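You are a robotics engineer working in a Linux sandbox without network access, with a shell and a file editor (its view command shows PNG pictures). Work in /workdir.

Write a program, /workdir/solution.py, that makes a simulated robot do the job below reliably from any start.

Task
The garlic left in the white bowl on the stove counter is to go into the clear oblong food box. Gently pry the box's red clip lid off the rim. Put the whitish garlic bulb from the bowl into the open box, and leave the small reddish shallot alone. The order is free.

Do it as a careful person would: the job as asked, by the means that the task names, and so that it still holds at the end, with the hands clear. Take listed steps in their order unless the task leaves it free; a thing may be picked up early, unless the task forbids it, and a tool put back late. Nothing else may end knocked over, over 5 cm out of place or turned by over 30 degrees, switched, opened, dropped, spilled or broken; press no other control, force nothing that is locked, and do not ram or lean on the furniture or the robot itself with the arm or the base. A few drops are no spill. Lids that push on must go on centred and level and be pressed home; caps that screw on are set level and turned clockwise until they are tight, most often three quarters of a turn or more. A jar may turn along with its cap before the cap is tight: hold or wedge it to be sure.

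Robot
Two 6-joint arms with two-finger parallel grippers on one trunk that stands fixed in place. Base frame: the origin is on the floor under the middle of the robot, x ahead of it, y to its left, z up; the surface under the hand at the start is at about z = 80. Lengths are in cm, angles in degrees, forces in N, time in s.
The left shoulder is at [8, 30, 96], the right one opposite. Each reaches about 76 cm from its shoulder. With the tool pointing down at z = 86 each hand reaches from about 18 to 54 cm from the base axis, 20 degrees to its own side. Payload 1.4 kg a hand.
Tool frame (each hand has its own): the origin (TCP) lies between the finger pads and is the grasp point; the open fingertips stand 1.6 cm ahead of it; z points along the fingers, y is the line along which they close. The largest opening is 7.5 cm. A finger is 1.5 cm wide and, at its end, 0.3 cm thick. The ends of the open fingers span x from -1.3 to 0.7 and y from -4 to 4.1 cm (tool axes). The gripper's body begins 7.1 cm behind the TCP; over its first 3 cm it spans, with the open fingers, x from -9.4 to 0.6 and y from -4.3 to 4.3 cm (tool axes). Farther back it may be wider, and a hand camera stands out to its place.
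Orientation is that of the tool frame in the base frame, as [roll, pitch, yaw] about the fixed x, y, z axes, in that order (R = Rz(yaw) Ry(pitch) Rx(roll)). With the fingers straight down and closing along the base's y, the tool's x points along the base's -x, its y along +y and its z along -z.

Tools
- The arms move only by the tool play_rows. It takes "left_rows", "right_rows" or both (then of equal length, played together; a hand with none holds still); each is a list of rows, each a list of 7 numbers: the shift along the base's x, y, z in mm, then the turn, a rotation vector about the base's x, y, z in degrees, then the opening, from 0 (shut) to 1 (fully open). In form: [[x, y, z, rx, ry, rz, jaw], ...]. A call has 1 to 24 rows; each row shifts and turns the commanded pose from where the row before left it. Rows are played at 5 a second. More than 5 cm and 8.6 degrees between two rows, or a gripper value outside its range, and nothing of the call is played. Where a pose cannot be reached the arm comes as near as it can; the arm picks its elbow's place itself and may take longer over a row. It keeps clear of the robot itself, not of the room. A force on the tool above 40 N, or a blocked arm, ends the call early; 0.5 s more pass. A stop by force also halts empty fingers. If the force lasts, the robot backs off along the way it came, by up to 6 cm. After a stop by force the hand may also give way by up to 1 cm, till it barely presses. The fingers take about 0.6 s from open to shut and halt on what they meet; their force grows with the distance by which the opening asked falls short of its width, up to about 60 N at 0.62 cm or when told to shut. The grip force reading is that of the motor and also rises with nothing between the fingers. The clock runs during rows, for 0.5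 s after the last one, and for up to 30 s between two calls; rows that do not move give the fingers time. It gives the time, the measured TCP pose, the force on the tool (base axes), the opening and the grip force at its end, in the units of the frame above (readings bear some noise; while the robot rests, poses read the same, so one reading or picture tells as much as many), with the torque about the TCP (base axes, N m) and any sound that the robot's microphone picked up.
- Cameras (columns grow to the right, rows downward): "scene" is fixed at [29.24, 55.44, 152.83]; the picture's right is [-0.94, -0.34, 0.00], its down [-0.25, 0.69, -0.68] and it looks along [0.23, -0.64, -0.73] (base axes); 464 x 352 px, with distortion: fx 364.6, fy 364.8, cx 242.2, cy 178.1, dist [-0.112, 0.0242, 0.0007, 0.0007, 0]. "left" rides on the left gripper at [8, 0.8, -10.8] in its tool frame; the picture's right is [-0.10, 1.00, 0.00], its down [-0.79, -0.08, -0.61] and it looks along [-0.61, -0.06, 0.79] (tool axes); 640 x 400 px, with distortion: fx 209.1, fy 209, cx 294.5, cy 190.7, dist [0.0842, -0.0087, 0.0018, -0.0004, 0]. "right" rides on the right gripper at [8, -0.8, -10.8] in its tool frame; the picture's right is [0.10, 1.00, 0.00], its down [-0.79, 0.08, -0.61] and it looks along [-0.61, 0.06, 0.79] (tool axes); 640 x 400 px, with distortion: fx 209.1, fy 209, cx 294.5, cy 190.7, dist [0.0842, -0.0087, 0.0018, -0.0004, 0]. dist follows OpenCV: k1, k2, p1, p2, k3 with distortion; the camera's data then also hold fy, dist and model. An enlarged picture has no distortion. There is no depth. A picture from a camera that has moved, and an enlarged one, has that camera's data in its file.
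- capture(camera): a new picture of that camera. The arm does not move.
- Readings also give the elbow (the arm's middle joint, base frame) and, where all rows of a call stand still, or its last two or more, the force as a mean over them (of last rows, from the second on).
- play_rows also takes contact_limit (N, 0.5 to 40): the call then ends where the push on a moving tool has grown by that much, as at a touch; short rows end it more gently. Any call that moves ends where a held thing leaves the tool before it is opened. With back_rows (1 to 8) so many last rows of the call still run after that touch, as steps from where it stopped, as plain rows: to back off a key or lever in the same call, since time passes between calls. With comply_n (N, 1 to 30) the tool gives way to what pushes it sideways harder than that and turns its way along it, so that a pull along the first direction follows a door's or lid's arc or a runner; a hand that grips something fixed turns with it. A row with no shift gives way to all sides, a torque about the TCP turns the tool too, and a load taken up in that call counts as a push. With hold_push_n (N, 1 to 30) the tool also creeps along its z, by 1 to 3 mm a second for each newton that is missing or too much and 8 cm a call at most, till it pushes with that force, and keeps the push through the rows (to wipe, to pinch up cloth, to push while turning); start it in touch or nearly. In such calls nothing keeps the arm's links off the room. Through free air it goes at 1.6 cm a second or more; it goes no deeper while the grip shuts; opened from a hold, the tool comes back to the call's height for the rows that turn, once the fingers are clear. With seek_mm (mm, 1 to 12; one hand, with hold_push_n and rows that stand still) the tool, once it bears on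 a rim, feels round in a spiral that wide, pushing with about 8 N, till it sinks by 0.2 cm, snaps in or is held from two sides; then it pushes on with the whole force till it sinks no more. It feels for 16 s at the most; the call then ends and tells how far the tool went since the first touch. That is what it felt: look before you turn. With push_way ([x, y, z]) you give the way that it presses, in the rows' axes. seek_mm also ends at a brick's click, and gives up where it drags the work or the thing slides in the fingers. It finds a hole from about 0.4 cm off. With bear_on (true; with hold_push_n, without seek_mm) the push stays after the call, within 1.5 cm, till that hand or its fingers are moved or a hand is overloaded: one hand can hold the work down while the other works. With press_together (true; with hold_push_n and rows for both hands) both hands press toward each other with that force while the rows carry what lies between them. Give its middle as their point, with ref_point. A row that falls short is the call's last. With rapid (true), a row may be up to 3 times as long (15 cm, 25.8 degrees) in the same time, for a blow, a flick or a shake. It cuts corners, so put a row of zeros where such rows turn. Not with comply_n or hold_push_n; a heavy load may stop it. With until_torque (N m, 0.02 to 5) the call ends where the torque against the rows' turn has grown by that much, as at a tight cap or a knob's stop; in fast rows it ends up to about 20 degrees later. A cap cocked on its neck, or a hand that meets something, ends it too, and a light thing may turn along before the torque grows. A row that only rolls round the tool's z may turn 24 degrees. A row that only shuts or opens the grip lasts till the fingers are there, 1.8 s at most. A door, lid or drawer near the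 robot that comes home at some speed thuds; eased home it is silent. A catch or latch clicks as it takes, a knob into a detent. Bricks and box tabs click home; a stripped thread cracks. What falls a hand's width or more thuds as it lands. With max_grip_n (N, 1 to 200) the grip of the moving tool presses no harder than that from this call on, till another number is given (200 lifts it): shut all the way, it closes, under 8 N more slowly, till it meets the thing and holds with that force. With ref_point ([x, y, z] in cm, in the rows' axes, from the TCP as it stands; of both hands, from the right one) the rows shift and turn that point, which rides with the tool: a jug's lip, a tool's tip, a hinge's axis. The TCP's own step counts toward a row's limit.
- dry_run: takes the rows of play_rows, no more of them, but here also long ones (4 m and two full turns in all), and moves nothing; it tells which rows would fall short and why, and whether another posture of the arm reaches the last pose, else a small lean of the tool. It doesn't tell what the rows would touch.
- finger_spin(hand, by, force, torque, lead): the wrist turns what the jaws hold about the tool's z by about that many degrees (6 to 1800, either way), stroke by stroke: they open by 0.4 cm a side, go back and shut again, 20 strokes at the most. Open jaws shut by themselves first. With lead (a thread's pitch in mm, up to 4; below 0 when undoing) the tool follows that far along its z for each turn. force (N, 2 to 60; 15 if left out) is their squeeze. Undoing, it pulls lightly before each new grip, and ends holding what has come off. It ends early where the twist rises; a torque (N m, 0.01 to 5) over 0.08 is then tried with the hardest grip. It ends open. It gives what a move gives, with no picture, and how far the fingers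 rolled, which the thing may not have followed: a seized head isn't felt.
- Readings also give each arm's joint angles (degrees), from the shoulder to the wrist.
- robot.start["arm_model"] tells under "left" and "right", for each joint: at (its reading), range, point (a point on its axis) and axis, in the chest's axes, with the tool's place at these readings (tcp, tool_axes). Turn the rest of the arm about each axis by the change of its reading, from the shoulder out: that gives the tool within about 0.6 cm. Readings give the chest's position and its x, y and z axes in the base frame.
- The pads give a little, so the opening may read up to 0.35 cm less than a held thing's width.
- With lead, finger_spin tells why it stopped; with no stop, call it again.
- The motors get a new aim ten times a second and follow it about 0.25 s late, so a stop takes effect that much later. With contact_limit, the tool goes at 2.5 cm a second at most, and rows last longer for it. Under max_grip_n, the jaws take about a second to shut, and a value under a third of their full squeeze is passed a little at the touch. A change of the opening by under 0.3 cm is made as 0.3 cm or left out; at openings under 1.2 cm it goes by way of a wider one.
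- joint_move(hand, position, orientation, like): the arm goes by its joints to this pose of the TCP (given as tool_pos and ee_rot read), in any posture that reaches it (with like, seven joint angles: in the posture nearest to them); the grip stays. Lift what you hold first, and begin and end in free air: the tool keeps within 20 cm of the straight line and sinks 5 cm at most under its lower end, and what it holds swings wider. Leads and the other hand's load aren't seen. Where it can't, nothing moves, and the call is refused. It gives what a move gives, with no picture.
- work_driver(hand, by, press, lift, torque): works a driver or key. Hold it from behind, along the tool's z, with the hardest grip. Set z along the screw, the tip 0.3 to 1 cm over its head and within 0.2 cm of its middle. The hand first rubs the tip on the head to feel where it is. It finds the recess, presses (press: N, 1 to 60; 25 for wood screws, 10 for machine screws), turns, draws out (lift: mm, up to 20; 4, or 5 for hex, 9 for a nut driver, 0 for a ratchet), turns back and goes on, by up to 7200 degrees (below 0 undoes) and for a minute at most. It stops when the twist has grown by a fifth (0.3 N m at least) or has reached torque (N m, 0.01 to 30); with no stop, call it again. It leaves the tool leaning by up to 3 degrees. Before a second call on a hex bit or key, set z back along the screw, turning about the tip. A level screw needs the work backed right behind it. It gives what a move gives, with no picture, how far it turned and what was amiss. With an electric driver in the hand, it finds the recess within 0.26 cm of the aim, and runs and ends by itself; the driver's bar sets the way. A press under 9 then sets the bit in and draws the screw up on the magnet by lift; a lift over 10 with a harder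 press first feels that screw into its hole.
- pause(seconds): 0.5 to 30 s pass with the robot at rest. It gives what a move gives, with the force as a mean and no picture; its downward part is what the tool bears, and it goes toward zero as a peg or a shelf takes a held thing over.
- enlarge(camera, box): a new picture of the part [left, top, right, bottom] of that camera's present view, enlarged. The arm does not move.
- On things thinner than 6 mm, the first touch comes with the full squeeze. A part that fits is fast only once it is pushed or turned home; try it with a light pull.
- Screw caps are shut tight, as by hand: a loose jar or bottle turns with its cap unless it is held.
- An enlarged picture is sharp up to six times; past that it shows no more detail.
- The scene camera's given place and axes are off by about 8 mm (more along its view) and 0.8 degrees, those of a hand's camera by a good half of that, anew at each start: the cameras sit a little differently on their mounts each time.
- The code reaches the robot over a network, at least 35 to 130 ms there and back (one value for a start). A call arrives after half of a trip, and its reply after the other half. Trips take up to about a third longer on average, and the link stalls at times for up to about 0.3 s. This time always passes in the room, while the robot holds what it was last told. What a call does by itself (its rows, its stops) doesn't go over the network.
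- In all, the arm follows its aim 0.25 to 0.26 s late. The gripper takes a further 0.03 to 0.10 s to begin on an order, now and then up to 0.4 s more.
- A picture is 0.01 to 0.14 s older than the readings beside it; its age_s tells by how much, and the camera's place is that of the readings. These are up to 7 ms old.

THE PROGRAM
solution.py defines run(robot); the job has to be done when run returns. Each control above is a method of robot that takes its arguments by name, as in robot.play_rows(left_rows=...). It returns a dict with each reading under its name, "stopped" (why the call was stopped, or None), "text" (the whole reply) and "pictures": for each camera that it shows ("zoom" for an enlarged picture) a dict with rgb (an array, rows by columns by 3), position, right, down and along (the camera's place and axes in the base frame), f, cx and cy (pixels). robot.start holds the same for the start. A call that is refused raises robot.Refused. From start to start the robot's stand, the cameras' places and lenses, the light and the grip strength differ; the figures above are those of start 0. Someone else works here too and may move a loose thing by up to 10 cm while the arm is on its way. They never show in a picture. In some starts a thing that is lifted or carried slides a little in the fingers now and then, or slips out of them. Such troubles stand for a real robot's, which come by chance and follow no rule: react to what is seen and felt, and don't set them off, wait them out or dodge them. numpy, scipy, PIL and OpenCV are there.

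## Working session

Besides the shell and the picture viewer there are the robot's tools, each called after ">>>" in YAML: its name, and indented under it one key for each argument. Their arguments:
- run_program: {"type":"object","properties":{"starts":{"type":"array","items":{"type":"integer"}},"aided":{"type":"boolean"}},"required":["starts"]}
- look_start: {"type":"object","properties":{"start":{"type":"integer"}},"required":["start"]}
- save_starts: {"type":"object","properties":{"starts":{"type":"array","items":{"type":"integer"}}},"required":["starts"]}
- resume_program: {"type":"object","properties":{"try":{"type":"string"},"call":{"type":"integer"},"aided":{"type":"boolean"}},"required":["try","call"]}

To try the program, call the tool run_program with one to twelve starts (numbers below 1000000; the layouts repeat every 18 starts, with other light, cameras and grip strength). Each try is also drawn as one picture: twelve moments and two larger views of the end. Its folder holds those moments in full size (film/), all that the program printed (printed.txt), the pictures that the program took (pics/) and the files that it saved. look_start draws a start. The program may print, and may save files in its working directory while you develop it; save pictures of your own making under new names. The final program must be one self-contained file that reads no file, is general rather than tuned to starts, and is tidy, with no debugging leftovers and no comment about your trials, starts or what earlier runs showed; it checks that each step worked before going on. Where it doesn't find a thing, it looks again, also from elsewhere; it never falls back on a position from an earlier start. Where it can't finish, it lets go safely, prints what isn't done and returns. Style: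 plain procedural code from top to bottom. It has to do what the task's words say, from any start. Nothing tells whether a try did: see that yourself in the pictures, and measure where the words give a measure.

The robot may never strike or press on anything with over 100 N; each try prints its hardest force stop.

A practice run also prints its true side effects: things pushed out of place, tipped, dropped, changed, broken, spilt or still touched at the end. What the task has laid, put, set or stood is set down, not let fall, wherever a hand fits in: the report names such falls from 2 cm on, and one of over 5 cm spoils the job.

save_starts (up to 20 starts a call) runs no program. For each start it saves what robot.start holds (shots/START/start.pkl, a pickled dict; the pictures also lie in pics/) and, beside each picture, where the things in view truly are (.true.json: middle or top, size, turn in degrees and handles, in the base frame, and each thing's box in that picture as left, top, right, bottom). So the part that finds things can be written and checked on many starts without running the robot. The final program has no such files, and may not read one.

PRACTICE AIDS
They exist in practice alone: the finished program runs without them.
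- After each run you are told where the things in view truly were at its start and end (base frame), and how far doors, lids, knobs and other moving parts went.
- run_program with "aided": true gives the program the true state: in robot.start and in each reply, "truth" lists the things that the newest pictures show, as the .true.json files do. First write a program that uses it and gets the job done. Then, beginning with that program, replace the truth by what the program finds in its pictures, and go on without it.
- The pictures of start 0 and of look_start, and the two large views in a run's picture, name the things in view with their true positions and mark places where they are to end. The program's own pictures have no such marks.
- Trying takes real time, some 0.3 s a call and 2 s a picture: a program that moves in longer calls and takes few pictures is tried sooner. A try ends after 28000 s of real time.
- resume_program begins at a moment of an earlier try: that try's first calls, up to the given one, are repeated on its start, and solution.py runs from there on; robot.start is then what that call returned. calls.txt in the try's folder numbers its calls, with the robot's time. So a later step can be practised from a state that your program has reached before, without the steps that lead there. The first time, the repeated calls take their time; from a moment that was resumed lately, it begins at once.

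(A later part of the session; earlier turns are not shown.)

View /workdir/runs/040_start58/film.png

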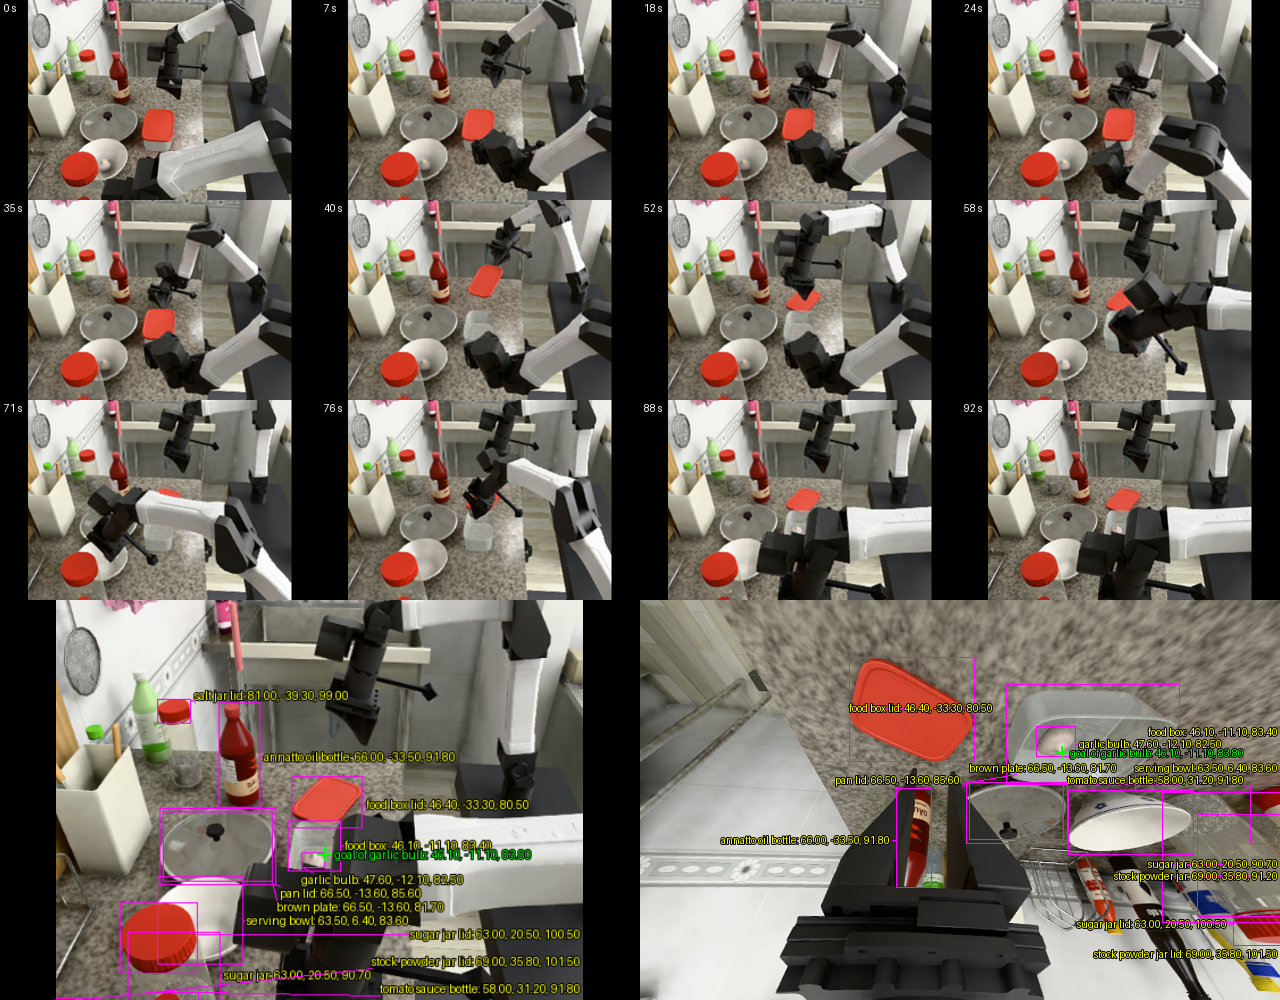

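```bash
cd /workdir && ls runs/040_start58/film runs/040_start58/pics; grep -n "def holds_lid" -A8 solution.py; sed -n 30,48p runs/040_start61/calls.txt
```

```text
runs/040_start58/film:
00_0s.png
01_7s.png
02_18s.png
03_24s.png
04_35s.png
05_40s.png
06_52s.png
07_58s.png
08_71s.png
09_76s.png
10_88s.png
11_92s.png

runs/040_start58/pics:
000_left.json
000_left.png
000_right.json
000_right.png
000_scene.json
000_scene.png
003_right.json
003_right.png
005_right.json
005_right.png
009_right.json
009_right.png
013_right.json
013_right.png
020_left.json
020_left.png
023_left.json
023_left.png
048_right.json
048_right.png
053_left.json
053_left.png
055_left.json
055_left.png
058_left.json
058_left.png
065_left.json
065_left.png
068_left.json
068_left.png
077_right.json
077_right.png
531:def holds_lid():
532-    return 0.5 < opening('right') < 1.4
533-
534-
535-def squeeze(poses, along, force, jaw, **options):
536-    """Both hands hold their poses and press the box between them."""
537-    left = pushing('left', *poses['left'], -force * along)
538-    right = pushing('right', *poses['right'], force * along - UP)
539-    return move({'left': (*left, jaw), 'right': (*right, 0)}, step=1.0, swing=2.0, **options)
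30 34.3 s play_rows
31 35.7 s play_rows
32 37.2 s play_rows
33 39.6 s play_rows
34 43.2 s play_rows
35 44.6 s play_rows
36 46.2 s play_rows
37 47.5 s play_rows
38 50.7 s play_rows
39 50.8 s capture
40 52.8 s play_rows
41 53.8 s play_rows
42 56.7 s play_rows
43 56.8 s capture
44 58.3 s play_rows
45 58.3 s capture
46 59.6 s play_rows
47 60.4 s play_rows
48 60.4 s capture
```

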